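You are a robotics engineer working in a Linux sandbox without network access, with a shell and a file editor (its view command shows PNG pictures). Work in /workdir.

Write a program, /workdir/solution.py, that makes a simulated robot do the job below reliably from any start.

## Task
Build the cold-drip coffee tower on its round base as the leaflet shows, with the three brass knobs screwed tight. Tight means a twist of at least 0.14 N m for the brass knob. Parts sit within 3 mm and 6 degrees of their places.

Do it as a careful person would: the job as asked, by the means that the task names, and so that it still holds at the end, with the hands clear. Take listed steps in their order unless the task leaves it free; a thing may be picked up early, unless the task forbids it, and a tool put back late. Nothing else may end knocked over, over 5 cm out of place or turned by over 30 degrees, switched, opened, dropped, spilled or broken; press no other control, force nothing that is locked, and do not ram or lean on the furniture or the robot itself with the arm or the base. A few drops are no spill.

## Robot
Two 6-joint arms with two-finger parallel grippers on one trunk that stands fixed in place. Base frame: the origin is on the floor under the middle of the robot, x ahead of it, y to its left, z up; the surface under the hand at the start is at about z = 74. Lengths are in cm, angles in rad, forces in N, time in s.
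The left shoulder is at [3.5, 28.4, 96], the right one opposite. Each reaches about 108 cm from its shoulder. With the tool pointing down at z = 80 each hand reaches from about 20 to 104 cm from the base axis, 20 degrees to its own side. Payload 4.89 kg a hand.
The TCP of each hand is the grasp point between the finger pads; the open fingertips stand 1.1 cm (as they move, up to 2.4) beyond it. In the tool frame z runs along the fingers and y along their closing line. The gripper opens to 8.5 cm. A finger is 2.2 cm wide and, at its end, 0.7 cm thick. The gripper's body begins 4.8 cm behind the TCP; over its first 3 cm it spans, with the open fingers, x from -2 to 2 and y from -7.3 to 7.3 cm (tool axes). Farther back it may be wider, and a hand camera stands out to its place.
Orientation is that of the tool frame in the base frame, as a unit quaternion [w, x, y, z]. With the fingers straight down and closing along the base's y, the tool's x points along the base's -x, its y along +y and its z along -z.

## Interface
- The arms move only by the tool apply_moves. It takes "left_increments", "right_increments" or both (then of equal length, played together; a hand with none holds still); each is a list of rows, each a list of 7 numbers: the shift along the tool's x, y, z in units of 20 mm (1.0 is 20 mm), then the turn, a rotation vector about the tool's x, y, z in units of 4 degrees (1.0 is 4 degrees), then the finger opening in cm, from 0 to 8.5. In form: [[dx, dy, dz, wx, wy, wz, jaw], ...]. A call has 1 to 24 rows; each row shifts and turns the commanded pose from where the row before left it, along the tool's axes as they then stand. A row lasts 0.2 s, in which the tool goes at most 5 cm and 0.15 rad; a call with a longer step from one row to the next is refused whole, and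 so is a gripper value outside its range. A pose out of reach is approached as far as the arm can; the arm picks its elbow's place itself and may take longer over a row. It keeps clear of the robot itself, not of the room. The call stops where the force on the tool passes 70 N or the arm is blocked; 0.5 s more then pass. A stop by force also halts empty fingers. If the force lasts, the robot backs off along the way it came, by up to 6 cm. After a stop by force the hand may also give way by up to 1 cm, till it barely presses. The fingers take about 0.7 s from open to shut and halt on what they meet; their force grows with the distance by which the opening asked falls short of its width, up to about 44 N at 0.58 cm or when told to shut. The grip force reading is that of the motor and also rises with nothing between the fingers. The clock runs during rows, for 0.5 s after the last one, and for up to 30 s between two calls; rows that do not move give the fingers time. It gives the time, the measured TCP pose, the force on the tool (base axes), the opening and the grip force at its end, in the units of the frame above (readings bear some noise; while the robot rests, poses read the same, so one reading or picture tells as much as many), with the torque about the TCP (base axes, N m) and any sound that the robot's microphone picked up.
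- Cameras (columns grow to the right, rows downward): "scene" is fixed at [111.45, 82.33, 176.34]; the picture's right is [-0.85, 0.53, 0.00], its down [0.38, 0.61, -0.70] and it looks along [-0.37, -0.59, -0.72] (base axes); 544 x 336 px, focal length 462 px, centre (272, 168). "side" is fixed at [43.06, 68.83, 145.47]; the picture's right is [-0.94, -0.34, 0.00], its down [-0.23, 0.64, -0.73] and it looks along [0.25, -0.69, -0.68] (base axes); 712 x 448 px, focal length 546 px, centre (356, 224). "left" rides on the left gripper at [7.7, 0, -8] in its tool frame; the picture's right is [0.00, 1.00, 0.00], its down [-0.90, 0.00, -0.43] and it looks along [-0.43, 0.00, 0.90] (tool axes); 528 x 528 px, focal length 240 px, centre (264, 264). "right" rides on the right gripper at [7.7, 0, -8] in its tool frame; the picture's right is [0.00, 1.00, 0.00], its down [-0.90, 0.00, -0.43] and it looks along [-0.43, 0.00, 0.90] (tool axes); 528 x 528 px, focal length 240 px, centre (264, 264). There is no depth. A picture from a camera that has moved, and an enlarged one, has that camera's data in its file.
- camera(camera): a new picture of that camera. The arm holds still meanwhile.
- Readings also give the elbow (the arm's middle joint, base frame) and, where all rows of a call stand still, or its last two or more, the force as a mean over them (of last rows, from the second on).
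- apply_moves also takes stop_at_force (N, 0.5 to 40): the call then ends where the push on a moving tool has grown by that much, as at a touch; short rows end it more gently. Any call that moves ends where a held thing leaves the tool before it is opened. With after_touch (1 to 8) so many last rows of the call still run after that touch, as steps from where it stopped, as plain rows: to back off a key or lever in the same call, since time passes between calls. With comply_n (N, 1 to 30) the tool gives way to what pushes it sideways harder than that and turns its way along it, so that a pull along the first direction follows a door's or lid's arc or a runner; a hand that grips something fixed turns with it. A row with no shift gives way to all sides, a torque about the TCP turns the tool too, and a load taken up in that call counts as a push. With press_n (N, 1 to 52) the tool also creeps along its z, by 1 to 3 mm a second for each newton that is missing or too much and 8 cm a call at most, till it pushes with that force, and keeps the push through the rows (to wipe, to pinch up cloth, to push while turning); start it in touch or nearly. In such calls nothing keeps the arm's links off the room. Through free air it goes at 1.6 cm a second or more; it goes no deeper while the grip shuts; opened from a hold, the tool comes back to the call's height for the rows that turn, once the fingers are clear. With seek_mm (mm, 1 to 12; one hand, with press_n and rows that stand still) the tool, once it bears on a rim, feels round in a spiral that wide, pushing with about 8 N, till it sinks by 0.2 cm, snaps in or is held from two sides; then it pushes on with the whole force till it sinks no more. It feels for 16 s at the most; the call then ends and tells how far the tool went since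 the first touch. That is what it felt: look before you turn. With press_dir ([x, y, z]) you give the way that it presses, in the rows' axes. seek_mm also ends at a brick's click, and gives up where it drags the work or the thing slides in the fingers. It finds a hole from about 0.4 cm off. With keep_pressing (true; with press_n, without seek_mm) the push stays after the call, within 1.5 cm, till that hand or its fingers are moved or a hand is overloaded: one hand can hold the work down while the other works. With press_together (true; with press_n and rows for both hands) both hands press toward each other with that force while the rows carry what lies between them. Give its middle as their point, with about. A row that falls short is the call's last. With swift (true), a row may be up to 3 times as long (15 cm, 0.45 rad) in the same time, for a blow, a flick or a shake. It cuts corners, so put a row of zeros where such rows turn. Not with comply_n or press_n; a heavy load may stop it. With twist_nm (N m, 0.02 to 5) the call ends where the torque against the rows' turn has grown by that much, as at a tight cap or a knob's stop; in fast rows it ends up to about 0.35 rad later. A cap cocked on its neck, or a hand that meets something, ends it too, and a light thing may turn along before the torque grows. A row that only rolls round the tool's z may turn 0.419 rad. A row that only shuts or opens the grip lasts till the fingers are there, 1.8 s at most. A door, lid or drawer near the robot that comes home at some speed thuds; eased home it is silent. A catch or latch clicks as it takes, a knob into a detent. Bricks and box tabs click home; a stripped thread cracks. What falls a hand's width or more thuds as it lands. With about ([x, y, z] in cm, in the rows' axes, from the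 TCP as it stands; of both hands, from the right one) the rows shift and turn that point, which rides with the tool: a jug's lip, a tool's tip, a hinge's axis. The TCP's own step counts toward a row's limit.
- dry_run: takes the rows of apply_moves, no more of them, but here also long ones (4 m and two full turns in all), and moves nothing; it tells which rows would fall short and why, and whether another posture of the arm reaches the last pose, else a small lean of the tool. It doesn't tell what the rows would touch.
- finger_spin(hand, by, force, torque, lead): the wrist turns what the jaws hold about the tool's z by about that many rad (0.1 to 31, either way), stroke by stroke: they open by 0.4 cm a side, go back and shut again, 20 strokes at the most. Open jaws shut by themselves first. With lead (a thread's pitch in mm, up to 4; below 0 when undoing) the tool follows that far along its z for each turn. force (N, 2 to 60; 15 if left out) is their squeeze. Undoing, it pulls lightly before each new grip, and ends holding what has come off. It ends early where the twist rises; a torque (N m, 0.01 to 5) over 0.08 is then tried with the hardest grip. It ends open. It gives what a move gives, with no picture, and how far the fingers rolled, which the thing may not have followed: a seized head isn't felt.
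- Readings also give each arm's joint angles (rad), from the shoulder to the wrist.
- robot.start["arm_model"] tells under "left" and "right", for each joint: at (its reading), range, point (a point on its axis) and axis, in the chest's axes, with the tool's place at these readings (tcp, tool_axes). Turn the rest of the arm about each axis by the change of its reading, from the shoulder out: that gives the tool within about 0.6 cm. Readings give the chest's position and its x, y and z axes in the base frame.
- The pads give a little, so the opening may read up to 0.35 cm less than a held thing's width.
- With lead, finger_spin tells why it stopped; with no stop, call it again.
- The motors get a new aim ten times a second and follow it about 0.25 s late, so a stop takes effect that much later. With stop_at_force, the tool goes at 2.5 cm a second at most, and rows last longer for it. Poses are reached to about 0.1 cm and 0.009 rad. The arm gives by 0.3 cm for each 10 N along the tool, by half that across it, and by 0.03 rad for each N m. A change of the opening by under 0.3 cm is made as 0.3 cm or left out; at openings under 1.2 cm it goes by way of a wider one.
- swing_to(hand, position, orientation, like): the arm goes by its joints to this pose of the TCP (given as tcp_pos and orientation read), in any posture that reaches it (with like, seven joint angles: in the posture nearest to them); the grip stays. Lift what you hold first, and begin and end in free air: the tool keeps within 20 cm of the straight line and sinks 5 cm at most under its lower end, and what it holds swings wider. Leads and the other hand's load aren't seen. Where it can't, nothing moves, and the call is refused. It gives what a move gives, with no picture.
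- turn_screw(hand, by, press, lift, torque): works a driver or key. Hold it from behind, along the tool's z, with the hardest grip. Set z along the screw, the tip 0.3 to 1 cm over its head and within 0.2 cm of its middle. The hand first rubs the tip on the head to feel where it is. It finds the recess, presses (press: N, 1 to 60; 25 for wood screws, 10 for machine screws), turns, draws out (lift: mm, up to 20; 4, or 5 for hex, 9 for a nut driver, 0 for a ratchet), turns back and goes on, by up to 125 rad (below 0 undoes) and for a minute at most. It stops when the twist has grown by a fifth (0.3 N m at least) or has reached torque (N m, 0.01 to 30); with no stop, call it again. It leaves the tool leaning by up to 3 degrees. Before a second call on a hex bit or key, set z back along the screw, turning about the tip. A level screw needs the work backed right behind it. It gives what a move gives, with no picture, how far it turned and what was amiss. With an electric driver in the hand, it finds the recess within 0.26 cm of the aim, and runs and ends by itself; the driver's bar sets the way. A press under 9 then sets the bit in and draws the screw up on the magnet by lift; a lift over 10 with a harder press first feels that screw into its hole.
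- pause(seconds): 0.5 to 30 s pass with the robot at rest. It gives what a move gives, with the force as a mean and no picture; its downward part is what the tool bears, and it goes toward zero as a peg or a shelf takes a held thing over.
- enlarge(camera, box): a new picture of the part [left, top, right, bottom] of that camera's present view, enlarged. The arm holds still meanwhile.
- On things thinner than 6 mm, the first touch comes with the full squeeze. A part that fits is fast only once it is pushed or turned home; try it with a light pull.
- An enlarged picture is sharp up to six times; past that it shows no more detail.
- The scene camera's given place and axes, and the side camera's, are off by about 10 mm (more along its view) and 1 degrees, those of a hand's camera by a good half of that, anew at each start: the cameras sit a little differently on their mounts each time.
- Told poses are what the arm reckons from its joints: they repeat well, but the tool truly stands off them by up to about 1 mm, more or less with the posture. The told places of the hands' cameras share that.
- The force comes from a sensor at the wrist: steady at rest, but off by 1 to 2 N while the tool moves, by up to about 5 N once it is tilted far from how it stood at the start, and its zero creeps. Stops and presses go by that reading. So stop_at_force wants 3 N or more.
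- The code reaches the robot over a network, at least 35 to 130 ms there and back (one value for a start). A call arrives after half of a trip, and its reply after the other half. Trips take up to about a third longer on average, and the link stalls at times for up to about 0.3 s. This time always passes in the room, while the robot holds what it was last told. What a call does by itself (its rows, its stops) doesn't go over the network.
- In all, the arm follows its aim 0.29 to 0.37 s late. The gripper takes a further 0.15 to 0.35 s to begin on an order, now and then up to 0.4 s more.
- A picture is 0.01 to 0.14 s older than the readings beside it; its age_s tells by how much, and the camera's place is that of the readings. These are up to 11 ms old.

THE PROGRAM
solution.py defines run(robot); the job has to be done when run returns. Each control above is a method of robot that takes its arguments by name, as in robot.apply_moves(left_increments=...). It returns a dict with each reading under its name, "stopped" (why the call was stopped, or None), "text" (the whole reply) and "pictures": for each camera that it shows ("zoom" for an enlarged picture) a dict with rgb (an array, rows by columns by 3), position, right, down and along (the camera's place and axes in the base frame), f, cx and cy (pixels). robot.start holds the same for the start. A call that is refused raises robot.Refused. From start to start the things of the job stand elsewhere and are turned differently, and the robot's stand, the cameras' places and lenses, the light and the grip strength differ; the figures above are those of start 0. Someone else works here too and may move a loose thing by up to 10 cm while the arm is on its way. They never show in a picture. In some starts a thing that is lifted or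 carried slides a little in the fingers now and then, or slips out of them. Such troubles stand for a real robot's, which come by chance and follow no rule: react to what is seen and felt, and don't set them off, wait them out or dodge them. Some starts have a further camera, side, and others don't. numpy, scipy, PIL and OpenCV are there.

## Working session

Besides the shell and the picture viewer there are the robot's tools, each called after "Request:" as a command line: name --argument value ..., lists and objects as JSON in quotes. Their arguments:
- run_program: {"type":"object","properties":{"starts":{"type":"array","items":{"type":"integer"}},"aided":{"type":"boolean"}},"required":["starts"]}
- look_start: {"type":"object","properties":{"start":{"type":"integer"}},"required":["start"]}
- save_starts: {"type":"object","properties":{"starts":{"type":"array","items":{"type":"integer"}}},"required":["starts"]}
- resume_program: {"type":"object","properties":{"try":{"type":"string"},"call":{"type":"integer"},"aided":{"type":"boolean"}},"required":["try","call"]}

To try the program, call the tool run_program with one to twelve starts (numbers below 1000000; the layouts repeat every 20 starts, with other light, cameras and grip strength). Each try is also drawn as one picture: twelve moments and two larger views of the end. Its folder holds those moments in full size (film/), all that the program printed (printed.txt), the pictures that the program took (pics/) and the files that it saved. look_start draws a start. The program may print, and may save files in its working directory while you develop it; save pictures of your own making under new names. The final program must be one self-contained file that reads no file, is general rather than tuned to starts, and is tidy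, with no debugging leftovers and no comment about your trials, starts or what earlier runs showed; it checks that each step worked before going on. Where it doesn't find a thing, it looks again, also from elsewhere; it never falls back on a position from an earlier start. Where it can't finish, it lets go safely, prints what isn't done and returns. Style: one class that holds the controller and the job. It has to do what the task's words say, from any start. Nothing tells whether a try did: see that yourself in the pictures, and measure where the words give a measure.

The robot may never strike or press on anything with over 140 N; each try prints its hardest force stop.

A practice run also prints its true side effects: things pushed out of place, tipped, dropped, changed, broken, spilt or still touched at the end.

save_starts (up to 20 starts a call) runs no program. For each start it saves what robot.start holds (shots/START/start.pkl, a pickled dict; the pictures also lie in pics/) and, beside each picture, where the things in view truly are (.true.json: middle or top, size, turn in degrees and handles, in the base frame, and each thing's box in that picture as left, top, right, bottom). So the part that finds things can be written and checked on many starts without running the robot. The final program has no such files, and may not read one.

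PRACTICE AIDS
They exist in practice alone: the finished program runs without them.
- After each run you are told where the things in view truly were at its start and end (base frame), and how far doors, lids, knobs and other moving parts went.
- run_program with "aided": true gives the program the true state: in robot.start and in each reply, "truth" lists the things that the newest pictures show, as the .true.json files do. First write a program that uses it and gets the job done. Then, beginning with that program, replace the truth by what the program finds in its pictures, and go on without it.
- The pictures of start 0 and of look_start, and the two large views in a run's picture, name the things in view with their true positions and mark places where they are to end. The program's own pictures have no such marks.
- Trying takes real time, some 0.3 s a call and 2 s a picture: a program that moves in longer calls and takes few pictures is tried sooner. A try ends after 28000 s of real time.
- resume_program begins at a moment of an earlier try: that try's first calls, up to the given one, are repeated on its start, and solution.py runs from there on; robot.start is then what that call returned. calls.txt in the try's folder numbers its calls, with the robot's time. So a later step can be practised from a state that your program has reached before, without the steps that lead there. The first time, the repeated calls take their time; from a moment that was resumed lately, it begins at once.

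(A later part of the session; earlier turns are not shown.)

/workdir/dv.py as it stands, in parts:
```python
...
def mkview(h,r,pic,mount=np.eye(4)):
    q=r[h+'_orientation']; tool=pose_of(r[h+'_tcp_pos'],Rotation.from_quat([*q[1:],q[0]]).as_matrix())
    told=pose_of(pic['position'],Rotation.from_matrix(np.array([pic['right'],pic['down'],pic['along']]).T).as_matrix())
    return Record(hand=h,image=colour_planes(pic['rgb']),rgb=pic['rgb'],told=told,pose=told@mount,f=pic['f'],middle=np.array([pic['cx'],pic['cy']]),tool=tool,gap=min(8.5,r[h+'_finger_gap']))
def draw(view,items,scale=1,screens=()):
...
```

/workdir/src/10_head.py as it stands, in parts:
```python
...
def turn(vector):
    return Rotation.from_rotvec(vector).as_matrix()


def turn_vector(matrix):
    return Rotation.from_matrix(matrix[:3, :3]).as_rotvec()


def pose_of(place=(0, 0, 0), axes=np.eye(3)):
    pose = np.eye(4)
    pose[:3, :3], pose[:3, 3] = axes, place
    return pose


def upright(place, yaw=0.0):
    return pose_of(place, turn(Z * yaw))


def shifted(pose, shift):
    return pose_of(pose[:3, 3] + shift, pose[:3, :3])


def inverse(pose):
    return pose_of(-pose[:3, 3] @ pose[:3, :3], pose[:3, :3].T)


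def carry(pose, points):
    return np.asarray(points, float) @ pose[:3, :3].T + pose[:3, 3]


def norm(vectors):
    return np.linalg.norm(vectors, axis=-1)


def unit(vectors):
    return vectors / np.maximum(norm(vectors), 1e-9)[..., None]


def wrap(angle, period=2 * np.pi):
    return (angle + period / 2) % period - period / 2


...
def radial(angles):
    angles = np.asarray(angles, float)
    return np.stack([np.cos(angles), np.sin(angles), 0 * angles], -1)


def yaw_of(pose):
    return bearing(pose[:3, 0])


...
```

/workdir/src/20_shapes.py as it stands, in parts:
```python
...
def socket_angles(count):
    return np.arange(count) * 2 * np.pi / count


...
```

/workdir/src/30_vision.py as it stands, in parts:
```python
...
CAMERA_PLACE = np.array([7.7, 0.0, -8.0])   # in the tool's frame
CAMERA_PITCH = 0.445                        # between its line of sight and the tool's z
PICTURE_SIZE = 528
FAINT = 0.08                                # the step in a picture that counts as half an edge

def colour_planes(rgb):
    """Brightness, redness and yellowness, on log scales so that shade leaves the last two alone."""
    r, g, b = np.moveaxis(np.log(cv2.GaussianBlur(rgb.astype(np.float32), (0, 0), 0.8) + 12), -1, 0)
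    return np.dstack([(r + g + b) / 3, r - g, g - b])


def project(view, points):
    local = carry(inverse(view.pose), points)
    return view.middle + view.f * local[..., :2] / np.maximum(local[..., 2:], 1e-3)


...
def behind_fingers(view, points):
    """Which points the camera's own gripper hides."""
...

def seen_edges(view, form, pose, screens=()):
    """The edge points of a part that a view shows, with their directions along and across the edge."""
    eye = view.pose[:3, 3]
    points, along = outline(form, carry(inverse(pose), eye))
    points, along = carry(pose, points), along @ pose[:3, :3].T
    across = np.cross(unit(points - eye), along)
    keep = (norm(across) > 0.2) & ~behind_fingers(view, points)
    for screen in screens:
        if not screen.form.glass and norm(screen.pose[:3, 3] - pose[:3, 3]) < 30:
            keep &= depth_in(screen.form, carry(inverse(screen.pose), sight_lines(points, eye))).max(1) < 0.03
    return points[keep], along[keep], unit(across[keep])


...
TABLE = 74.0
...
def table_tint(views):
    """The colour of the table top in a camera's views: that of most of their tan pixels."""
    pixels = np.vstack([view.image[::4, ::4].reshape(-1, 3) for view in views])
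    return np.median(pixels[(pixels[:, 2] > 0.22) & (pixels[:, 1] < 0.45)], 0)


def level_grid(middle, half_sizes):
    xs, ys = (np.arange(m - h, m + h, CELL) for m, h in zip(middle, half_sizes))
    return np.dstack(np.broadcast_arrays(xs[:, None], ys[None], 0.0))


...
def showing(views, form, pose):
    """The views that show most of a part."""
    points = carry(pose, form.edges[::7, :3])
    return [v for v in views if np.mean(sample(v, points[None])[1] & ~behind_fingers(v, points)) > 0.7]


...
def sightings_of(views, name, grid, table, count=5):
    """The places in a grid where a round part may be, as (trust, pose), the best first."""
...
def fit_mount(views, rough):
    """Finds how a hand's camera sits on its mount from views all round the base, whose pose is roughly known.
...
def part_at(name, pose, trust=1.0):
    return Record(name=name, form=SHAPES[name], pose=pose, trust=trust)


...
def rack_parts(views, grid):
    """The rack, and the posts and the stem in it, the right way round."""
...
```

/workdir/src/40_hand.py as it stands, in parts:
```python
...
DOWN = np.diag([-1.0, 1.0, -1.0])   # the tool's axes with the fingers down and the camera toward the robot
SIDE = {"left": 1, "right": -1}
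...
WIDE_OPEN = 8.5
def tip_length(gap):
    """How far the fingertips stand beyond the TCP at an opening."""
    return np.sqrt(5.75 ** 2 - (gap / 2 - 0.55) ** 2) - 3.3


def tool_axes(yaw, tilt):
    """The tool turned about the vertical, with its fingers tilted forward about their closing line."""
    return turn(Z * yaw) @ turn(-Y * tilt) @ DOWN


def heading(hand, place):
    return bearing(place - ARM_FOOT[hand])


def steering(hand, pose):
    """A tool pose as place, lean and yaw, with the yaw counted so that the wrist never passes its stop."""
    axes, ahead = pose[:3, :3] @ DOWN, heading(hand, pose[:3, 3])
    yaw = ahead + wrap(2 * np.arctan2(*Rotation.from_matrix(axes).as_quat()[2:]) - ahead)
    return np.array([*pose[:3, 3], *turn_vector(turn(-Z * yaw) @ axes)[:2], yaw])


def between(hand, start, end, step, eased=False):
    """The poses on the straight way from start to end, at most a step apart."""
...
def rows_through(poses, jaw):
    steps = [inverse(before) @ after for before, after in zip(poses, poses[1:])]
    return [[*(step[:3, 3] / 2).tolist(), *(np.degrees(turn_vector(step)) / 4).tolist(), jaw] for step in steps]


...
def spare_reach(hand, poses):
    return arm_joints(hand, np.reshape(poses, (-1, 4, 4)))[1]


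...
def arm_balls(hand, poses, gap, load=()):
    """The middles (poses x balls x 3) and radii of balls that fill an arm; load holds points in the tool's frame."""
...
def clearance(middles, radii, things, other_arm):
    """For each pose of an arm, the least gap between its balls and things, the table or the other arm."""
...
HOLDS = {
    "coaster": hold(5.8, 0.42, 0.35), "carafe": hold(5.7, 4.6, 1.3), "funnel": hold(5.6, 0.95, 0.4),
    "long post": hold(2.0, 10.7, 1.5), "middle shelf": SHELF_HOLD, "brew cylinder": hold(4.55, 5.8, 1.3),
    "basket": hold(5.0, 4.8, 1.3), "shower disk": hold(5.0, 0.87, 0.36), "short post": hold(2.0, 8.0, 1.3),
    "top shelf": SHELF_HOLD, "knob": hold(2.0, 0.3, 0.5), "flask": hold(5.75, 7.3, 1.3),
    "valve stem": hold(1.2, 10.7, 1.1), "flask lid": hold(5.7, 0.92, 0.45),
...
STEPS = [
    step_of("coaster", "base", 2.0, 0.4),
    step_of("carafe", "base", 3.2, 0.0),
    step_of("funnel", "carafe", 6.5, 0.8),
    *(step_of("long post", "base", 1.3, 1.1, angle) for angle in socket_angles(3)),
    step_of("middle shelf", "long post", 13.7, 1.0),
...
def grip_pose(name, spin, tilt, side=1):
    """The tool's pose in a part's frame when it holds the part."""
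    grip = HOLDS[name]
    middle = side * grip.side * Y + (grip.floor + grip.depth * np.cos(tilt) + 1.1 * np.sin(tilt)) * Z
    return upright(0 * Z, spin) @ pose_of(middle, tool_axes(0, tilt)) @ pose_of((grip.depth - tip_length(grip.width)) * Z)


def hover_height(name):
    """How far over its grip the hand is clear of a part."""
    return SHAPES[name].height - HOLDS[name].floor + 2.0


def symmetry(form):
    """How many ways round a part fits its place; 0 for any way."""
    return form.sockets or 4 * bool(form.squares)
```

```bash
cd /workdir && python3 - <<'E'
s=open('src/30_vision.py').read()
s=s.replace('''    keep = (norm(across) > 0.2) & ~behind_fingers(view, points)
''','''    keep = (norm(across) > 0.2) & ~behind_fingers(view, points) & ~behind_other_arm(view, points)
''')
s=s.replace('''def seen_edges(''','''def behind_other_arm(view, points):
    middles, radii = view.other_arm
    sights, middles = points - view.pose[:3, 3], middles[0] - view.pose[:3, 3]
    along = np.minimum(unit(sights) @ middles.T, norm(sights)[:, None])
    aside = norm(middles) ** 2 - 2 * along * (unit(sights) @ middles.T) + along ** 2
    return ((aside < (1.15 * radii) ** 2) & (along > 0)).any(1)


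def seen_edges(''')
open('src/30_vision.py','w').write(s)
s=open('dv.py').read()
s=s.replace("return Record(hand=h,","return Record(other_arm=(np.zeros((1,1,3)),np.zeros(1)),hand=h,")
open('dv.py','w').write(s)
E
cat > src/50_builder.py <<'E'


# ---------------------------------------------------------------- the job

SURE = 0.3              # the trust from which a sighting counts
MARGIN = 2.5            # kept from everything on the way
STANDING = (0.4, 0.4, 0.01, 1e-4, 1e-4, 0.05)   # priors for fit
SHIFTED = (0.3, 0.3, 0.3, 1e-4, 1e-4, 1e-4)


def pose_in(picture):
    axes = np.array([picture["right"], picture["down"], picture["along"]]).T
    return pose_of(picture["position"], Rotation.from_matrix(axes).as_matrix())


def ball_round(middle, radius):
    return middle + radius * np.vstack([np.eye(3), -np.eye(3)])


def viewpoint(hand, target, yaw, elevation, distance):
    """The tool pose from which a hand's camera faces a target; lower, if the arm cannot reach that."""
    for elevation in np.arange(elevation, 0, -0.05):
        axes = tool_axes(yaw, np.pi / 2 - CAMERA_PITCH - elevation)
        eye = target - distance * (np.cos(elevation) * radial(yaw) - np.sin(elevation) * Z)
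        pose = pose_of(eye - axes @ CAMERA_PLACE, axes)
        if spare_reach(hand, pose)[0] > 1.5:
            break
    return pose


class TowerBuilder:
    """Finds the parts with the hand cameras and sets them one by one: one hand works, the other watches."""

    def __init__(self, robot):
        self.robot, self.reading = robot, robot.start
        self.aim = {hand: self.tool(hand) for hand in HANDS}
        self.jaw = dict.fromkeys(HANDS, WIDE_OPEN)
        self.held = dict.fromkeys(HANDS)
        self.camera = {hand: inverse(self.tool(hand)) @ pose_in(robot.start["pictures"][hand]) for hand in HANDS}
        self.mount = dict.fromkeys(HANDS, np.eye(4))
        self.table_tint = {}
        self.middle = np.array([self.aim[hand][1, 3] for hand in HANDS]).mean()
        self.tower, self.loose, self.rack, self.mistaken = [], [], [], []

    # ------------------------------------------------------------ moving

    def tool(self, hand):
        w, *vector = self.reading[hand + "_orientation"]
        return pose_of(self.reading[hand + "_tcp_pos"], Rotation.from_quat([*vector, w]).as_matrix())

    def gap(self, hand):
        return min(self.reading[hand + "_finger_gap"], WIDE_OPEN)

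    def play(self, hand, poses, **options):
        """Takes a hand through poses, the first of which is its present aim; tells whether nothing stopped it."""
        rows = rows_through([*poses, poses[-1]], self.jaw[hand])
        for first in range(0, len(rows), 24):
            self.reading = self.robot.apply_moves(**{hand + "_increments": rows[first:first + 24]}, **options)
            if self.reading["stopped"]:
                self.aim[hand] = self.tool(hand)
                return False
        self.aim[hand] = poses[-1]
        return True

    def move(self, hand, *goals):
        """Moves a hand through free air on straight legs."""
        poses = [self.aim[hand]]
        for goal in goals:
            poses += between(hand, poses[-1], goal, 4.5, eased=True)[1:]
        if not self.play(hand, poses):
            raise RuntimeError(f"the {hand} arm was stopped on its way ({self.reading['stopped']})")
        miss = inverse(self.tool(hand)) @ self.aim[hand]
        if norm(miss[:3, 3]) > 0.15 or norm(turn_vector(miss)) > 0.012:
            self.aim[hand] = self.tool(hand)

    def rise(self, hand, height):
        self.move(hand, shifted(self.aim[hand], height * Z))

    def feel_down(self, hand, depth, step, force):
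        """Lowers a hand by depth, or till it touches something; tells whether it went all the way."""
        poses = between(hand, self.aim[hand], shifted(self.aim[hand], -depth * Z), step)
        return self.play(hand, poses, stop_at_force=force)

    def set_jaw(self, hand, opening):
        self.jaw[hand] = float(min(opening, WIDE_OPEN))
        self.play(hand, [self.aim[hand]])

    def things(self):
        return self.tower + self.loose + self.rack

    def balls(self, hand):
        return arm_balls(hand, self.tool(hand), self.gap(hand))

    def travel(self, hand, goal):
        """Takes a hand to a pose by the lowest way that keeps well clear of everything."""
        part, ends, ways = self.held[hand], (self.aim[hand], goal), []
        load = carry(part.in_tool, part.form.edges[::9, :3]) if part else ()
        lowest = min(end[2, 3] for end in ends)
        for level, pull in product(lowest + np.arange(0, 45, 4), (0, 8, 16)):
            lifts = [max(level - end[2, 3], 0) for end in ends]
            vias = [shifted(end, lift * Z - pull * radial(heading(hand, end[:3, 3])))
                    for end, lift in zip(ends, lifts) if lift]
            stops = [ends[0], *vias, goal]
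            poses = np.array([p for a, b in zip(stops, stops[1:]) for p in between(hand, a, b, 2.0)])
            gaps = clearance(*arm_balls(hand, poses, self.gap(hand), load), self.things(), self.balls(OTHER[hand]))
            wanted = np.min([gaps[i] - 0.1 + 0.25 * norm(poses[:, :3, 3] - poses[i, :3, 3]) for i in (0, -1)], 0)
            reach = spare_reach(hand, poses)
            slack = min((gaps - np.minimum(wanted, MARGIN)).min(), 3 * (reach.min() - min(1.0, reach[0], reach[-1])))
            ways.append((slack, stops[1:]))
            if slack >= 0:
                break
        slack, stops = max(ways, key=lambda way: way[0])
        if slack < -1.5:
            raise RuntimeError(f"there is no clear way for the {hand} hand")
        self.move(hand, *stops)

    def watch(self, hand, height):
        """Puts a hand out of the way, at its own side, where its camera faces the tower at a height."""
        target = np.array([*self.tower[0].pose[:2, 3], height])
        above = max(14.0, TABLE + 29 - height)
        pose = viewpoint(hand, target, -1.3 * SIDE[hand], np.arctan2(above, 33), np.hypot(above, 33))
        if norm(pose[:3, 3] - self.aim[hand][:3, 3]) > 3:
            self.jaw[hand] = WIDE_OPEN
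            self.travel(hand, pose)

    # ------------------------------------------------------------ looking

    def look(self, hand, points=None, box=(0, 0, PICTURE_SIZE, PICTURE_SIZE)):
        """A view from a hand's camera, enlarged to take in points or a box of its picture."""
        if points is not None:
            lens = self.robot.start["pictures"][hand]
            eye = Record(pose=self.tool(hand) @ self.camera[hand] @ self.mount[hand], f=lens["f"], middle=lens["cx"])
            pixels = np.clip(project(eye, points), 0, PICTURE_SIZE)
            size = int(np.clip(np.ptp(pixels, axis=0).max(), PICTURE_SIZE / 6, PICTURE_SIZE))
            corner = np.clip((pixels.min(0) + pixels.max(0) - size) // 2, 0, PICTURE_SIZE - size)
            box = (*corner, *(corner + size))
        self.reading = self.robot.enlarge(camera=hand, box=[int(edge) for edge in box])
        picture = self.reading["pictures"]["zoom"]
        return Record(hand=hand, image=colour_planes(picture["rgb"]), told=pose_in(picture),
                      pose=pose_in(picture) @ self.mount[hand], f=picture["f"],
                      middle=np.array([picture["cx"], picture["cy"]]), tool=self.tool(hand), gap=self.gap(hand),
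                      other_arm=self.balls(OTHER[hand]), table=self.table_tint.get(hand))

    def survey(self, x, y):
        """Views of the whole table from high above, in a row across it."""
        def station(offset):
            return pose_of((x, self.middle + y + offset, TABLE + 51), tool_axes(0, 0.14))

        views = []
        self.travel("left", station(38))
        for hand, offsets in (("right", (-12, -30, -48)), ("left", (38, 22, 6))):
            for offset in offsets:
                self.travel(hand, station(offset))
                views.append(self.look(hand, box=(110, 0, 418, 308)))
            tint = self.table_tint.setdefault(hand, table_tint(views[-3:]))
            for view in views[-3:]:
                view.table = tint
        return views

    def whole_table(self):
        return level_grid((70, self.middle - 5), (38, 72))

    def find_base(self):
        """Finds the base and calibrates both hand cameras on it; returns the views of the table."""
        for x, y in SURVEYS:
            views = self.survey(x, y)
            rough = {hand: sightings_of([view for view in views if view.hand == hand], "base", self.whole_table(), TABLE, 3)
                     for hand in HANDS}
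            if all(found and found[0][0] > SURE for found in rough.values()):
                bases = [self.calibrate(hand, rough[hand][0][1], views) for hand in HANDS]
                if all(base.trust > 0.6 for base in bases) and norm(bases[0].pose[:3, 3] - bases[1].pose[:3, 3]) < 0.6:
                    self.tower, self.middle = bases[1:], bases[1].pose[1, 3]
                    return views
        raise RuntimeError("the base was not found")

    def calibrate(self, hand, rough, survey):
        top = np.array([*rough[:2, 3], TABLE + SHAPES["base"].height])
        views = showing([view for view in survey if view.hand == hand], SHAPES["base"], rough)
        for yaw, elevation, distance in ((-1.3, 1.12, 32), (0, 0.8, 36), (0, 1.33, 32), (1.3, 1.12, 32)):
            self.travel(hand, viewpoint(hand, top, heading(hand, top) + yaw * SIDE[hand], elevation, distance))
            views.append(self.look(hand, top + 10.5 * radial(socket_angles(12))))
        self.travel(hand, pose_of((55, top[1] + 36 * SIDE[hand], TABLE + 42), DOWN))
        self.mount[hand], pose, quality = fit_mount(views, rough)
        for view in survey:
            view.pose = view.told @ self.mount[view.hand]
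        return part_at("base", pose, quality)

    def missing(self):
        """The parts of the steps to come whose places are not known."""
        names = [step.name for step in STEPS[len(self.tower) - 1:]]
        for part in self.loose:
            names.remove(part.name)
        return names

    def is_free(self, part):
        rim = carry(part.pose, (part.form.radius - 0.6) * radial(socket_angles(12)) + part.form.height / 2 * Z)
        return all(norm(rim[:, :2] - thing.pose[:2, 3]).min() > thing.form.radius / (1.42 if thing.form.squares else 1)
                   for thing in self.things() if thing.name != "rack" or not in_rack(part.name))

    def identify(self, views, grid):
        """Notes the missing parts that views show in a grid; returns doubtful sightings of the rest."""
        names = set(self.missing())
        found = [part_at(name, pose, trust) for name in names if not in_rack(name)
                 for trust, pose in sightings_of(views, name, grid, TABLE, 6)]
        if any(map(in_rack, names)):
            blocks, parts = rack_parts(views, grid)
            found += parts
            if sum(part.trust > SURE + 0.1 for part in parts) >= min(4, sum(map(in_rack, self.missing()))):
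                self.rack = blocks
        doubtful = []
        for part in sorted(found, key=lambda part: -part.trust):
            if part.name in self.missing() and self.is_free(part):
                again = any(name == part.name and norm(place - part.pose[:3, 3]) < 1 for name, place in self.mistaken)
                sure = part.trust > SURE + 0.2 * again and (self.rack or not in_rack(part.name))
                (self.loose if sure else doubtful).append(part)
        return doubtful

    def look_near(self, place, radius):
        """Looks at a patch of the table from two sides and notes the missing parts in it."""
        hand, views = "left" if place[1] > self.middle else "right", []
        target = np.array([*place[:2], TABLE + 4])
        self.watch(OTHER[hand], TABLE + 20)
        for yaw in (-0.5, 0.5):
            self.travel(hand, viewpoint(hand, target, heading(hand, target) + yaw, 1.15, 46))
            views.append(self.look(hand, ball_round(target, radius + 3)))
        self.identify(views, level_grid(place[:2], (radius, radius)))

    def find_parts(self, views=None):
        """Looks till all parts of the steps to come are found."""
        for x, y in SURVEYS:
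            if self.missing():
                doubtful = self.identify(views or self.survey(x, y), self.whole_table())
                for part in doubtful[:8]:
                    if part.name in self.missing() and self.is_free(part):
                        self.look_near(part.pose[:3, 3], 20 if in_rack(part.name) else part.form.radius + 6)
                views = None

    def refit(self, hand, part):
        """Takes a close look at a loose part; tells whether it is still there."""
        middle = carry(part.pose, part.form.height / 2 * Z)
        view = self.look(hand, ball_round(middle, max(part.form.radius, part.form.height / 2) + 1.5))
        screens = [thing for thing in self.things() if thing is not part]
        prior = (0.4, 0.4, 0.1, 0.02, 0.02, 0.05) if part.form.sockets else STANDING
        pose, part.trust = fit([view], part.form, part.pose, prior, screens=screens)
        if part.trust > SURE:
            part.pose = pose
        return part.trust > SURE

    # ------------------------------------------------------------ planning

    def supports(self, step):
        return [part for part in self.tower if part.name == step.support]

    def seat(self, step):
        """The pose in which a step's part is to end, as its supports now stand."""
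        supports = self.supports(step)
        if len(supports) == 1:
            place = step.seat * Z + (0 if step.socket is None else SOCKET_RADIUS * radial(step.socket))
            return supports[0].pose @ upright(place, step.socket or 0.0)
        tops = np.array([carry(post.pose, step.seat * Z) for post in supports])
        spokes = (tops - tops.mean(0)) @ (1, 1j, 0) * np.exp(-1j * socket_angles(3))
        return upright(tops.mean(0), np.angle(spokes.sum()))

    def grade(self, hand, poses, rise, gap, things):
        """How good tool poses are, each with the pose that lies rise above it; below zero they will not do."""
        poses = np.array(poses)
        above = poses + rise * np.outer(np.eye(4)[2], np.eye(4)[3])
        watcher = arm_balls(OTHER[hand], self.parked[OTHER[hand]], WIDE_OPEN)
        room = np.minimum(*(clearance(*arm_balls(hand, p, gap), things, watcher) for p in (poses, above)))
        reach = np.minimum(spare_reach(hand, poses), spare_reach(hand, above))
        twist = np.abs([steering(hand, pose)[5] - 0.7 * heading(hand, pose[:3, 3]) for pose in poses])
        fault = np.min([room - 0.25, reach - 1.0, 2.0 - twist], 0)
        return np.where(fault < 0, fault, 4 + 1.5 * np.minimum(room, 1.8) + 0.4 * np.minimum(reach, 4) - twist)

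    def plan(self, step):
        """Chooses the part, the hand, the grip and the way round for a step."""
        form, grip, seat, plans = SHAPES[step.name], HOLDS[step.name], self.seat(step), []
        self.parked = {hand: self.watch_pose(hand, seat[2, 3]) for hand in HANDS}
        spins, turns = socket_angles(4 if form.squares else 18), socket_angles(symmetry(form) or 18)
        tilts = (0.0,) if step.name == "knob" else np.radians([0, 8, 16, 24, 32, 40])
        for tilt, hand, part in product(tilts, HANDS, self.loose):
            if part.name != step.name or any(plan.grade > 6.5 - 4 * tilt for plan in plans):
                continue
            grips = [grip_pose(step.name, spin, tilt, side) for spin in spins for side in ((1, -1) if grip.side else (1,))]
            others = [thing for thing in self.things() if thing is not part]
            picks = self.grade(hand, [part.pose @ g for g in grips], hover_height(step.name), opening(step.name), others)
            for index in np.argsort(-picks)[:6 if symmetry(form) else 1]:
                places = self.grade(hand, [seat @ upright(0 * Z, a) @ grips[index] for a in turns],
                                    carry_height(step), grip.width + 1.0, others)
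                worst = min(picks[index], places.max())
                grade = worst if worst < 0 else (picks[index] + places.max()) / 2 - 4 * tilt
                plans.append(Record(grade=grade, hand=hand, part=part, grip=grips[index], turn=turns[places.argmax()]))
        best = max(plans, key=lambda plan: plan.grade)
        if best.grade < 0:
            raise RuntimeError(f"neither hand can take the {step.name} to its place")
        return best

    # ------------------------------------------------------------ handling

    def pick(self, plan):
        """Takes a part; tells whether it is in the hand."""
        hand, part, grip = plan.hand, plan.part, HOLDS[plan.part.name]
        height = hover_height(part.name)
        self.jaw[hand] = opening(part.name)
        self.travel(hand, shifted(part.pose @ plan.grip, height * Z))
        if not self.refit(hand, part):
            return False
        self.move(hand, shifted(part.pose @ plan.grip, height * Z))
        arrived = self.feel_down(hand, height, 0.5, 6.0) and self.refit(hand, part)
        if arrived and norm((part.pose @ plan.grip - self.tool(hand))[:3, 3]) < 0.6:
            self.move(hand, part.pose @ plan.grip)
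            self.set_jaw(hand, 0.0)
            if abs(self.gap(hand) - grip.width) < 0.4:
                part.in_tool, part.grip = inverse(plan.grip), plan.grip
                self.held[hand] = part
                self.loose = [other for other in self.loose if other is not part]
                self.rise(hand, 4.0)
                return True
            self.set_jaw(hand, opening(part.name))
        self.rise(hand, height)
        return False

    def measure(self, hand, step):
        """Finds the held part and its supports in one picture from each hand."""
        part, supports = self.held[hand], self.supports(step)
        part.pose = self.tool(hand) @ part.in_tool
        points = [carry(thing.pose, thing.form.edges[:, :3]) for thing in [part, *supports]]
        points = np.vstack([p + nudge for p in points for nudge in ball_round(0, 0.8)])
        own, side = self.look(hand, points), self.look(OTHER[hand], points)
        shifts = []
        for support in supports:
            screens = [thing for thing in self.tower if thing is not support] + [part]
            support.pose, support.trust = fit([own], support.form, support.pose, STANDING, (0.3, 0.2, 0.15, 0.1, 0.1), screens=screens)
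            pose, _ = fit([side], support.form, support.pose, SHIFTED, (0.4, 0.3, 0.2, 0.15, 0.1), screens=screens)
            shifts.append(support.pose[:3, 3] - pose[:3, 3])
        side.pose = shifted(side.pose, np.mean(shifts, 0))
        pads = self.tool(hand) @ pose_of((tip_length(self.gap(hand)) - HOLDS[part.name].depth) * Z)
        prior = (0.3, 0.1, 0.3, 0.01, 0.03, 0.03 if part.form.sockets else 0.005)
        part.pose, part.trust = fit([own, side], part.form, part.pose, prior, frame=pads, screens=self.tower)
        part.in_tool = inverse(self.tool(hand)) @ part.pose

    def align(self, hand, step, height):
        """Brings the held part upright over its seat, by sight."""
        part = self.held[hand]
        for _ in range(4):
            self.measure(hand, step)
            goal = shifted(self.seat(step), height * Z)
            off = yaw_of(inverse(goal) @ part.pose)
            goal = goal @ upright(0 * Z, off - wrap(off, 2 * np.pi / symmetry(part.form)) if symmetry(part.form) else off)
            error = inverse(part.pose) @ goal
            self.move(hand, goal @ inverse(part.pose) @ self.aim[hand])
            if norm(error[:3, 3]) < 0.25 and norm(turn_vector(error)) < 0.02:
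                return

    def height_over_seat(self, hand, step):
        return (self.tool(hand) @ self.held[hand].in_tool)[2, 3] - self.seat(step)[2, 3]

    def place(self, plan, step):
        hand, part = plan.hand, plan.part
        goal = self.seat(step) @ upright(0 * Z, plan.turn) @ inverse(part.in_tool)
        self.travel(hand, shifted(goal, carry_height(step) * Z))
        if carry_height(step) > step.entry + 3:
            self.align(hand, step, carry_height(step))
            self.feel_down(hand, carry_height(step) - step.entry - 1.2, 0.5, 4.0)
        for _ in range(3):
            self.align(hand, step, step.entry + 1.2)
            self.feel_down(hand, step.entry + 1.5, 0.15, 5.0)
            if self.height_over_seat(hand, step) < 0.25 or part.name == "knob":
                break
            self.rise(hand, step.entry + 1.2 - self.height_over_seat(hand, step))
        if part.name == "knob":
            self.screw(hand, step)
        else:
            self.press(hand)
        part.pose = self.seat(step)
        self.set_jaw(hand, HOLDS[part.name].width + 1.0)
        self.held[hand] = None
        self.tower.append(part)
        self.rise(hand, hover_height(part.name))
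        self.check(hand, part)

    def press(self, hand):
        down = (-Z @ self.aim[hand][:3, :3]).tolist()
        self.play(hand, [self.aim[hand]] * 5, press_n=12.0, press_dir=down)
        self.aim[hand] = self.tool(hand)

    def screw(self, hand, step):
        for _ in range(2):
            self.reading = self.robot.finger_spin(hand=hand, by=31.0, force=15.0, torque=0.2, lead=1.0)
            self.aim[hand] = self.tool(hand)

    def check(self, hand, part):
        middle = carry(part.pose, part.form.height / 2 * Z)
        view = self.look(hand, ball_round(middle, max(part.form.radius, part.form.height / 2) + 1.5))
        screens = [thing for thing in self.tower if thing is not part]
        part.pose, part.trust = fit([view], part.form, part.pose, STANDING, screens=screens)

    def watch_pose(self, hand, height):
        target = np.array([*self.tower[0].pose[:2, 3], height])
        above = max(14.0, TABLE + 29 - height)
        return viewpoint(hand, target, -1.3 * SIDE[hand], np.arctan2(above, 33), np.hypot(above, 33))

    def do(self, step):
        for _ in range(4):
            if not any(part.name == step.name for part in self.loose):
                break
            plan = self.plan(step)
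            self.watch(OTHER[plan.hand], self.seat(step)[2, 3])
            if self.pick(plan):
                self.place(plan, step)
                return
            self.loose = [part for part in self.loose if part is not plan.part]
            self.mistaken.append((step.name, plan.part.pose[:3, 3]))
            self.look_near(plan.part.pose[:3, 3], 13 + plan.part.form.radius)
            self.find_parts()
        raise RuntimeError(f"the {step.name} was not found or could not be taken")

    def build(self):
        self.find_parts(self.find_base())
        for step in STEPS:
            self.do(step)
        for hand in HANDS:
            self.watch(hand, TABLE + 30)


def run(robot):
    TowerBuilder(robot).build()
E
cat >> src/40_hand.py <<'E'


def opening(name):
    """The opening with which the fingers come down round a part."""
    return min(HOLDS[name].width + (1.6 if HOLDS[name].side else 2.2), WIDE_OPEN)


def carry_height(step):
    """How far over its seat a part is brought in from the side."""
    return 1.2 + (SHAPES["flask"].height - step.seat if step.name == "valve stem" else step.entry) + 0.8


def in_rack(name):
    return any(name == kind for kind, _ in RACK)


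SURVEYS = ((57, 0), (66, -8), (48, 6))      # x and y of the rows of views over the table
E
cat > build.sh <<'E'
#!/bin/bash
cd /workdir; cat src/[0-9]*.py "$@" > solution.py; python3 -m py_compile solution.py && echo built
E
chmod +x build.sh
cat > dev.py <<'E'


# ================= development only
import pickle, time, traceback, base64, zlib
np.set_printoptions(precision=2, suppress=True, linewidth=200)
LOG = []; STATES = {}
class Spy:
    def __init__(s, robot):
        s.r, s.start, s.n = robot, robot.start, 0
    def __getattr__(s, name):
        def f(**kw):
            r = getattr(s.r, name)(**kw); s.n += 1
            h = kw.get('hand') or ('left' if 'left_increments' in kw else 'right')
            LOG.append(('call', s.n, name, kw, {k: v for k, v in r.items() if k != 'pictures'}))
            extra = [l for l in r['text'].split('\n') if not any(l.startswith(p) for p in ('t:', 'left_', 'right_', 'chest', 'left joints', 'right joints'))]
            if name != 'enlarge' and (r['stopped'] or extra or name != 'apply_moves' or len(kw) > 1):
                print('   #%d %s %s z%.2f F%s gap%.2f %s %s' % (s.n, name[:6], {k: v for k, v in kw.items() if 'incr' not in k and k != 'press_dir'}, r[h + '_tcp_pos'][2], r[h + '_ft_force'], r[h + '_finger_gap'], (r['stopped'] or '')[:60], ' | '.join(extra)[:300]))
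            return r
        return f
_fit = fit
def fit(views, form, pose, prior, *a, **k):
    out = _fit(views, form, pose, prior, *a, **k)
    if QUIET[0] == 0 and views:
        name = next((n for n in SHAPES if SHAPES[n] is form), '?')
        LOG.append(('fit', [dict((x, y) for x, y in vars(v).items() if x != 'image') for v in views], name, pose, out, prior, a, k.get('frame'), [(t.name, t.pose) for t in k.get('screens', ())]))
        d = out[0] @ inverse(pose)
        print('      fit %s %s q%.2f d%s r%s' % (name, [v.n for v in views], out[1], (out[0][:3, 3] - pose[:3, 3]) * 10, np.degrees(turn_vector(d)).round(1)))
    return out
QUIET = [0]
def hush(name):
    f = getattr(TowerBuilder, name)
    def g(self, *a, **k):
        QUIET[0] += 1
        try: return f(self, *a, **k)
        finally: QUIET[0] -= 1
    setattr(TowerBuilder, name, g)
for _n in ('find_base', 'identify'): hush(_n)
class Dev(TowerBuilder):
    def look(self, *a, **k):
        v = TowerBuilder.look(self, *a, **k); v.n = self.robot.n
        LOG.append(('view', dict((x, y) for x, y in vars(v).items() if x != 'image')))
        return v
    def identify(self, views, grid):
        before = list(self.loose); d = TowerBuilder.identify(self, views, grid)
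        print('identify', [v.n for v in views], ' '.join('%s%s%.2f' % (p.name[:5], p.pose[:2, 3].round(1), p.trust) for p in self.loose if not any(p is q for q in before)), 'MISSING', self.missing(), [(p.name, p.pose[:2, 3].round(), round(p.trust, 2)) for p in d[:3]])
        return d
    def calibrate(self, hand, *a):
        b = TowerBuilder.calibrate(self, hand, *a); print('calib', hand, b.pose[:3, 3], '%.2f' % b.trust); return b
    def plan(self, step):
        t = time.time(); p = TowerBuilder.plan(self, step); s = steering(p.hand, p.part.pose @ p.grip); e = steering(p.hand, self.seat(step) @ upright(0 * Z, p.turn) @ p.grip)
        print('== %s #%d t%.0f %s grade %.1f pick %s lean %s yaw %.0f place yaw %.0f (%.1fs)' % (step.name, self.robot.n, self.reading['t'], p.hand, p.grade, s[:3].round(1), np.degrees(s[3:5]).round(), np.degrees(s[5]), np.degrees(e[5]), time.time() - t))
        return p
    def do(self, step):
        STATES[self.robot.n] = pickle.dumps({k: slim(v) for k, v in vars(self).items() if k not in ('robot', 'reading')})
        TowerBuilder.do(self, step)
    def feel_down(self, hand, *a):
        ok = TowerBuilder.feel_down(self, hand, *a)
        if self.held[hand]: print('      over seat %.2f' % self.height_over_seat(hand, STEPS[len(self.tower) - 1]))
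        return ok
    def set_jaw(self, hand, o):
        if self.held[hand]: print('      release over seat %.2f' % self.height_over_seat(hand, STEPS[len(self.tower) - 1]))
        TowerBuilder.set_jaw(self, hand, o)
        if o == 0: print('      gap %.2f F%s' % (self.gap(hand), self.reading[hand + '_ft_force']))
def slim(v):
    if isinstance(v, list): return [slim(x) for x in v]
    if isinstance(v, Record) and hasattr(v, 'form'): return Record(**{**vars(v), 'form': None})
    return v
STATE = None; LAST = 99
def run(robot):
    b = Dev(Spy(robot)); t = time.time()
    try:
        if STATE:
            n, blob = STATE; b.robot.n = n
            vars(b).update(pickle.loads(zlib.decompress(base64.b64decode(blob))))
            for p in b.things(): p.form = SHAPES[p.name]
            for step in STEPS[len(b.tower) - 1:LAST]: b.do(step)
        elif LAST < 99:
            b.find_parts(b.find_base())
            for step in STEPS[:LAST]: b.do(step)
        else: b.build()
    except Exception: print(traceback.format_exc())
    print('calls', b.robot.n, 'real %.0f s' % (time.time() - t), 'cpu %.0f' % time.process_time())
    pickle.dump((LOG, STATES), open('log.pkl', 'wb'))
E
python3 - <<'E'
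s=open('/workdir/src/50_builder.py').read()
s=s.replace('''        target = np.array([*self.tower[0].pose[:2, 3], height])
        above = max(14.0, TABLE + 29 - height)
        pose = viewpoint(hand, target, -1.3 * SIDE[hand], np.arctan2(above, 33), np.hypot(above, 33))
''','''        pose = self.watch_pose(hand, height)
''')
s=s.replace('''        self.camera = {hand: inverse(self.tool(hand)) @ pose_in(robot.start["pictures"][hand]) for hand in HANDS}
''','')
s=s.replace('''            lens = self.robot.start["pictures"][hand]
            eye = Record(pose=self.tool(hand) @ self.camera[hand] @ self.mount[hand], f=lens["f"], middle=lens["cx"])
''','''            eye = Record(pose=self.tool(hand) @ CAMERA @ self.mount[hand], f=FOCAL_LENGTH, middle=PICTURE_SIZE / 2)
''')
open('/workdir/src/50_builder.py','w').write(s)
s=open('/workdir/src/30_vision.py').read()
s=s.replace('''PICTURE_SIZE = 528
''','''CAMERA = pose_of(CAMERA_PLACE, turn(-Y * CAMERA_PITCH) @ turn(Z * np.pi / 2))
PICTURE_SIZE, FOCAL_LENGTH = 528, 240
''')
open('/workdir/src/30_vision.py','w').write(s)
E
echo "LAST = 4" > /tmp/o.py; ./build.sh dev.py /tmp/o.py; python3 -c "
from dv import *
print(CAMERA)"
```

```text
built
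[[ 0.   -0.9  -0.43  7.7 ]
 [ 1.    0.    0.    0.  ]
 [ 0.   -0.43  0.9  -8.  ]
 [ 0.    0.    0.    1.  ]]
```

Request:
run_program --starts '[1]'

```text
start 1: the program ran to its end; ended at 6 s after 3 calls; force stops 0; side effects: none; picture: runs/010_start1/film.png
truly, at the start (base frame, cm): tower base middle [66.4, -1.9, 75.2], turned -103.0 degrees; long post middle [63.7, 31.9, 83.2], turned -102.0 degrees; long post middle [62.4, 26.1, 83.2], turned -102.0 degrees; long post middle [61.2, 20.2, 83.2], turned -102.0 degrees; short post middle [57.8, 33.2, 82.4], turned -102.0 degrees; short post middle [56.6, 27.3, 82.4], turned -102.0 degrees; short post middle [55.3, 21.5, 82.4], turned -102.0 degrees; middle shelf middle [76.2, 26.2, 76.3], turned -105.0 degrees; top shelf middle [75.2, -30.1, 76.0], turned -104.0 degrees; cork coaster middle [83.5, 6.0, 74.6], turned -46.0 degrees; drip carafe middle [51.9, -2.8, 77.6], turned -94.0 degrees; funnel lid middle [45.3, -11.2, 74.9], turned 49.0 degrees; brew cylinder middle [52.3, -24.9, 78.3], turned 99.0 degrees; coffee basket middle [43.0, -23.5, 77.3], turned -117.0 degrees; shower disk middle [62.3, -40.9, 74.8], turned 44.0 degrees; water flask middle [47.6, -33.0, 79.0], turned 163.0 degrees
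truly, at the end (base frame, cm): tower base middle [66.4, -1.9, 75.2], turned -103.0 degrees; long post middle [63.7, 31.9, 83.2], turned -102.0 degrees; long post middle [62.4, 26.1, 83.2], turned -102.0 degrees; long post middle [61.2, 20.2, 83.2], turned -102.0 degrees; short post middle [57.8, 33.2, 82.4], turned -102.0 degrees; short post middle [56.6, 27.3, 82.4], turned -102.0 degrees; short post middle [55.3, 21.5, 82.4], turned -102.0 degrees; middle shelf middle [76.2, 26.2, 76.3], turned -105.0 degrees; top shelf middle [75.2, -30.1, 76.0], turned -104.0 degrees; cork coaster middle [83.5, 6.0, 74.6], turned -46.0 degrees; drip carafe middle [51.9, -2.8, 77.6], turned -94.0 degrees; funnel lid middle [45.3, -11.2, 74.9], turned 49.0 degrees; brew cylinder middle [52.3, -24.9, 78.3], turned 99.0 degrees; coffee basket middle [43.0, -23.5, 77.3], turned -117.0 degrees; shower disk middle [62.3, -40.9, 74.8], turned 44.0 degrees; water flask middle [47.6, -33.0, 79.0], turned 163.0 degrees
Traceback (most recent call last):
  File "solution.py", line 1217, in run
    b.find_parts(b.find_base())
                 ~~~~~~~~~~~^^
  File "solution.py", line 1173, in g
    try: return f(self, *a, **k)
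                ~^^^^^^^^^^^^^^^
  File "solution.py", line 878, in find_base
    views = self.survey(x, y)
  File "solution.py", line 866, in survey
    views.append(self.look(hand, box=(110, 0, 418, 308)))
                 ~~~~~~~~~^^^^^^^^^^^^^^^^^^^^^^^^^^^^^^
  File "solution.py", line 1179, in look
    v = TowerBuilder.look(self, *a, **k); v.n = self.robot.n
  File "solution.py", line 853, in look
    middle=np.array([picture["cx"], picture["cy"]]), tool=self.tool(hand), gap=self.gap(hand),
                                                          ~~~~~~~~~^^^^^^
  File "solution.py", line 763, in tool
    w, *vector = self.reading[hand + "_orientation"]
                 ~~~~~~~~~~~~^^^^^^^^^^^^^^^^^^^^^^^
KeyError: 'right_orientation'

calls 3 real 4 s cpu 1
```

```bash
cd /workdir && python3 - <<'E'
s=open('/workdir/src/50_builder.py').read()
s=s.replace('''        self.reading = self.robot.enlarge(camera=hand, box=[int(edge) for edge in box])
        picture = self.reading["pictures"]["zoom"]
''','''        picture = self.robot.enlarge(camera=hand, box=[int(edge) for edge in box])["pictures"]["zoom"]
''')
open('/workdir/src/50_builder.py','w').write(s)
E
./build.sh dev.py /tmp/o.py; wc -l src/*
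```

```text
built
   78 src/10_head.py
  111 src/20_shapes.py
  357 src/30_vision.py
  170 src/40_hand.py
  422 src/50_builder.py
 1138 total
```

Request:
run_program --starts '[1]'

```text
start 1: the program ran to its end; ended at 202 s after 113 calls; force stops 0; side effects: none; picture: runs/011_start1/film.png
truly, at the start (base frame, cm): tower base middle [66.4, -1.9, 75.2], turned -103.0 degrees; long post middle [63.7, 31.9, 83.2], turned -102.0 degrees; long post middle [62.4, 26.1, 83.2], turned -102.0 degrees; long post middle [61.2, 20.2, 83.2], turned -102.0 degrees; short post middle [57.8, 33.2, 82.4], turned -102.0 degrees; short post middle [56.6, 27.3, 82.4], turned -102.0 degrees; short post middle [55.3, 21.5, 82.4], turned -102.0 degrees; middle shelf middle [76.2, 26.2, 76.3], turned -105.0 degrees; top shelf middle [75.2, -30.1, 76.0], turned -104.0 degrees; cork coaster middle [83.5, 6.0, 74.6], turned -46.0 degrees; drip carafe middle [51.9, -2.8, 77.6], turned -94.0 degrees; funnel lid middle [45.3, -11.2, 74.9], turned 49.0 degrees; brew cylinder middle [52.3, -24.9, 78.3], turned 99.0 degrees; coffee basket middle [43.0, -23.5, 77.3], turned -117.0 degrees; shower disk middle [62.3, -40.9, 74.8], turned 44.0 degrees; water flask middle [47.6, -33.0, 79.0], turned 163.0 degrees
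truly, at the end (base frame, cm): tower base middle [66.4, -1.9, 75.2], turned -103.0 degrees; long post middle [63.7, 31.9, 83.2], turned -102.0 degrees; long post middle [64.6, 4.0, 82.6], turned -163.0 degrees; long post middle [61.2, 20.2, 83.2], turned -102.0 degrees; short post middle [57.8, 33.2, 82.4], turned -102.0 degrees; short post middle [56.6, 27.3, 82.4], turned -102.0 degrees; short post middle [55.3, 21.5, 82.4], turned -102.0 degrees; middle shelf middle [76.2, 26.2, 76.3], turned -105.0 degrees; top shelf middle [75.2, -30.1, 76.0], turned -104.0 degrees; cork coaster middle [66.5, -1.9, 76.6], turned -59.0 degrees; drip carafe middle [66.5, -1.9, 80.8], turned -87.0 degrees; funnel lid middle [66.5, -2.0, 84.7], turned 57.0 degrees; brew cylinder middle [52.3, -24.9, 78.3], turned 99.0 degrees; coffee basket middle [43.0, -23.5, 77.3], turned -117.0 degrees; shower disk middle [62.3, -40.9, 74.8], turned 44.0 degrees; water flask middle [47.6, -33.0, 79.0], turned 163.0 degrees
.16 -0.26  0.  ] r[-0. -0. -0.]
== funnel #72 t138 left grade 7.2 pick [ 45.3 -11.3  76.9] lean [-0.  0.] yaw -40 place yaw -33 (0.0s)
      fit funnel [74] q0.62 d[-0.6   1.69  0.  ] r[ 0.  0. -0.]
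   #76 apply_ {'stop_at_force': 6.0} z76.86 F[0.6, -0.5, 0.3] gap7.80  
      fit funnel [77] q0.63 d[ 0.35 -0.15  0.  ] r[ 0.  0. -0.]
      gap 5.60 F[0.9, -0.1, 0.8]
      fit carafe [82] q0.68 d[-0.5  -0.18 -0.  ] r[ 0. -0. -0.]
      fit carafe [83] q0.70 d[-0.99 -1.94  1.86] r[ 0. -0. -0.]
      fit funnel [82, 83] q0.64 d[-0.52  0.34  0.21] r[0.1 0.1 0. ]
      fit carafe [85] q0.75 d[ 0.03 -0.05  0.  ] r[ 0. -0. -0.]
      fit carafe [86] q0.66 d[-1.06 -1.45  1.47] r[ 0. -0. -0.]
      fit funnel [85, 86] q0.62 d[0.19 0.17 0.39] r[-0.1 -0.1  0. ]
   #88 apply_ {'stop_at_force': 5.0} z86.68 F[-0.1, 0.8, 1.7] gap5.60 stopped in row 16 (left hand): the force on the tool changed stopped in row 16 (left hand): the force on the tool changed by as much as was asked; the commanded pose now lies on the row's line, as far along as the tool got
      over seat 0.21
   #89 apply_ {'press_n': 12.0} z86.66 F[-1.2, 1.3, 10.8] gap5.60  
      release over seat 0.19
      fit funnel [92] q0.58 d[ 0.92 -0.33  0.  ] r[0. 0. 0.]
== long post #92 t166 left grade 6.7 pick [62.4 26.1 89. ] lean [ 0. -0.] yaw -15 place yaw -73 (0.0s)
      fit long post [94] q0.93 d[ 0.62  0.01 -0.  ] r[-0.  -0.   0.7]
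   #96 apply_ {'stop_at_force': 6.0} z89.03 F[0.0, 0.3, 1.0] gap4.20  
      fit long post [97] q0.96 d[ 0.43 -0.18 -0.  ] r[ 0.  -0.   0.7]
      gap 1.99 F[-0.1, 0.1, 0.8]
      fit base [103] q0.79 d[-0.75 -0.39  0.01] r[-0.   0.  -0.3]
      fit base [104] q0.79 d[-0.06  0.15  0.06] r[ 0. -0. -0.]
      fit long post [103, 104] q0.71 d[-0.73  1.66 -0.18] r[ 0.2  0.  -0. ]
      fit base [106] q0.80 d[ 0.23 -0.05  0.01] r[ 0.  -0.  -0.1]
      fit base [107] q0.76 d[-0.34  0.21  0.06] r[ 0. -0. -0.]
      fit long post [106, 107] q0.71 d[ 0.25 -1.1   0.31] r[-0.5 -0.  -0. ]
   #109 apply_ {'stop_at_force': 5.0} z88.41 F[0.0, 0.3, 1.3] gap1.99 stopped in row 19 (left hand): the force on the tool changed stopped in row 19 (left hand): the force on the tool changed by as much as was asked; the commanded pose now lies on the row's line, as far along as the tool got
      over seat 0.09
   #110 apply_ {'press_n': 12.0} z88.41 F[-2.0, 1.2, 11.3] gap1.99  
      release over seat 0.09
      fit long post [113] q0.95 d[-0.06 -0.63 -0.  ] r[ 0.  -0.  -0.8]
calls 113 real 195 s cpu 28
```

```bash
cd /workdir && head -42 runs/011_start1/printed.txt | cut -c1-420
```

```text
calib left [66.43 -1.86 73.99] 0.82
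calib right [66.39 -1.87 73.89] 0.77
identify [3, 5, 7, 9, 11, 13] short[55.3 21.5]0.66 short[56.5 27.4]0.66 long [62.4 26.1]0.64 middl[76.2 26.2]0.63 short[57.8 33.2]0.63 top s[ 75.1 -30.1]0.61 long [61.1 20.3]0.58 showe[ 62.4 -40.9]0.57 flask[ 46.3 -46. ]0.56 long [63.7 32. ]0.56 coast[83.5  6. ]0.53 knob[68.1 12.7]0.52 baske[ 42.9 -23.6]0.46 funne[ 45.3 -11.3]0.44 caraf[51.8 -2.8]0.40 knob[77.6 -6.1]0.40 valve[61.7 36.6]0.37 knob[83.8 -5.2]0.36 brew 
== coaster #31 t60 left grade 7.1 pick [83.5  6.  76.4] lean [-0.  0.] yaw -20 place yaw -33 (0.0s)
      fit coaster [34] q0.82 d[0.42 0.33 0.01] r[-0. -0.  0.]
   #36 apply_ {'stop_at_force': 6.0} z76.41 F[-0.1, 0.2, 0.6] gap8.05  
      fit coaster [37] q0.84 d[ 0.22 -0.07  0.01] r[-0. -0.  0.]
      gap 5.81 F[0.0, 0.3, 0.8]
      fit base [42] q0.69 d[0.02 0.39 0.01] r[ 0.   0.  -0.8]
      fit base [43] q0.82 d[ 0.16 -0.27  0.11] r[ 0. -0.  0.]
      fit coaster [42, 43] q0.84 d[-0.34  0.24 -0.31] r[ 0.  0. -0.]
      fit base [45] q0.67 d[-0.04  0.15  0.01] r[ 0.   0.  -0.1]
      fit base [46] q0.83 d[ 0.14 -0.34  0.04] r[ 0. -0.  0.]
      fit coaster [45, 46] q0.86 d[-0.15  0.23  0.23] r[0.1 0.  0. ]
   #48 apply_ {'stop_at_force': 5.0} z78.48 F[0.2, 0.3, 1.3] gap5.81 stopped in row 12 (left hand): the force on the tool changed stopped in row 12 (left hand): the force on the tool changed by as much as was asked; the commanded pose now lies on the row's line, as far along as the tool got
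      over seat 0.21
   #49 apply_ {'press_n': 12.0} z78.46 F[-2.0, 1.4, 10.3] gap5.81  
      release over seat 0.19
      fit coaster [52] q0.87 d[ 1.09 -0.94  0.01] r[-0.  0.  0.]
== carafe #52 t112 left grade 8.1 pick [51.8 -2.8 80.6] lean [-0.  0.] yaw -40 place yaw -34 (0.0s)
      fit carafe [54] q0.66 d[0.67 0.46 0.01] r[-0.  0.  0.]
   #56 apply_ {'stop_at_force': 6.0} z80.56 F[0.3, 0.4, 0.6] gap7.91  
      fit carafe [57] q0.67 d[0.09 0.12 0.  ] r[-0. -0.  0.]
      gap 5.67 F[0.0, 0.4, 0.8]
      fit base [62] q0.61 d[ 0.85 -0.23  0.01] r[-0. -0.  1.]
      fit base [63] q0.82 d[-0.71 -0.13  0.17] r[ 0. -0. -0.]
      fit carafe [62, 63] q0.69 d[ 1.43 -0.1   1.18] r[ 0.1 -0.6  0. ]
      fit base [65] q0.60 d[0.1  0.12 0.  ] r[-0.  -0.   0.1]
      fit base [66] q0.84 d[-0.83 -0.24  0.1 ] r[ 0. -0. -0.]
      fit carafe [65, 66] q0.67 d[0.37 0.23 0.16] r[ 0.  -0.3 -0. ]
   #68 apply_ {'stop_at_force': 5.0} z83.77 F[-0.2, 0.2, 1.3] gap5.67 stopped in row 10 (left hand): the force on the tool changed stopped in row 10 (left hand): the force on the tool changed by as much as was asked; the commanded pose now lies on the row's line, as far along as the tool got
      over seat 0.24
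   #69 apply_ {'press_n': 12.0} z83.74 F[-2.7, 1.2, 10.8] gap5.67  
      release over seat 0.21
      fit carafe [72] q0.73 d[-0.16 -0.26  0.  ] r[-0. -0. -0.]
== funnel #72 t138 left grade 7.2 pick [ 45.3 -11.3  76.9] lean [-0.  0.] yaw -40 place yaw -33 (0.0s)
      fit funnel [74] q0.62 d[-0.6   1.69  0.  ] r[ 0.  0. -0.]
   #76 apply_ {'stop_at_force': 6.0} z76.86 F[0.6, -0.5, 0.3] gap7.80  
      fit funnel [77] q0.63 d[ 0.35 -0.15  0.  ] r[ 0.  0. -0.]
      gap 5.60 F[0.9, -0.1, 0.8]
      fit carafe [82] q0.68 d[-0.5  -0.18 -0.  ] r[ 0. -0. -0.]
      fit carafe [83] q0.70 d[-0.99 -1.94  1.86] r[ 0. -0. -0.]
```

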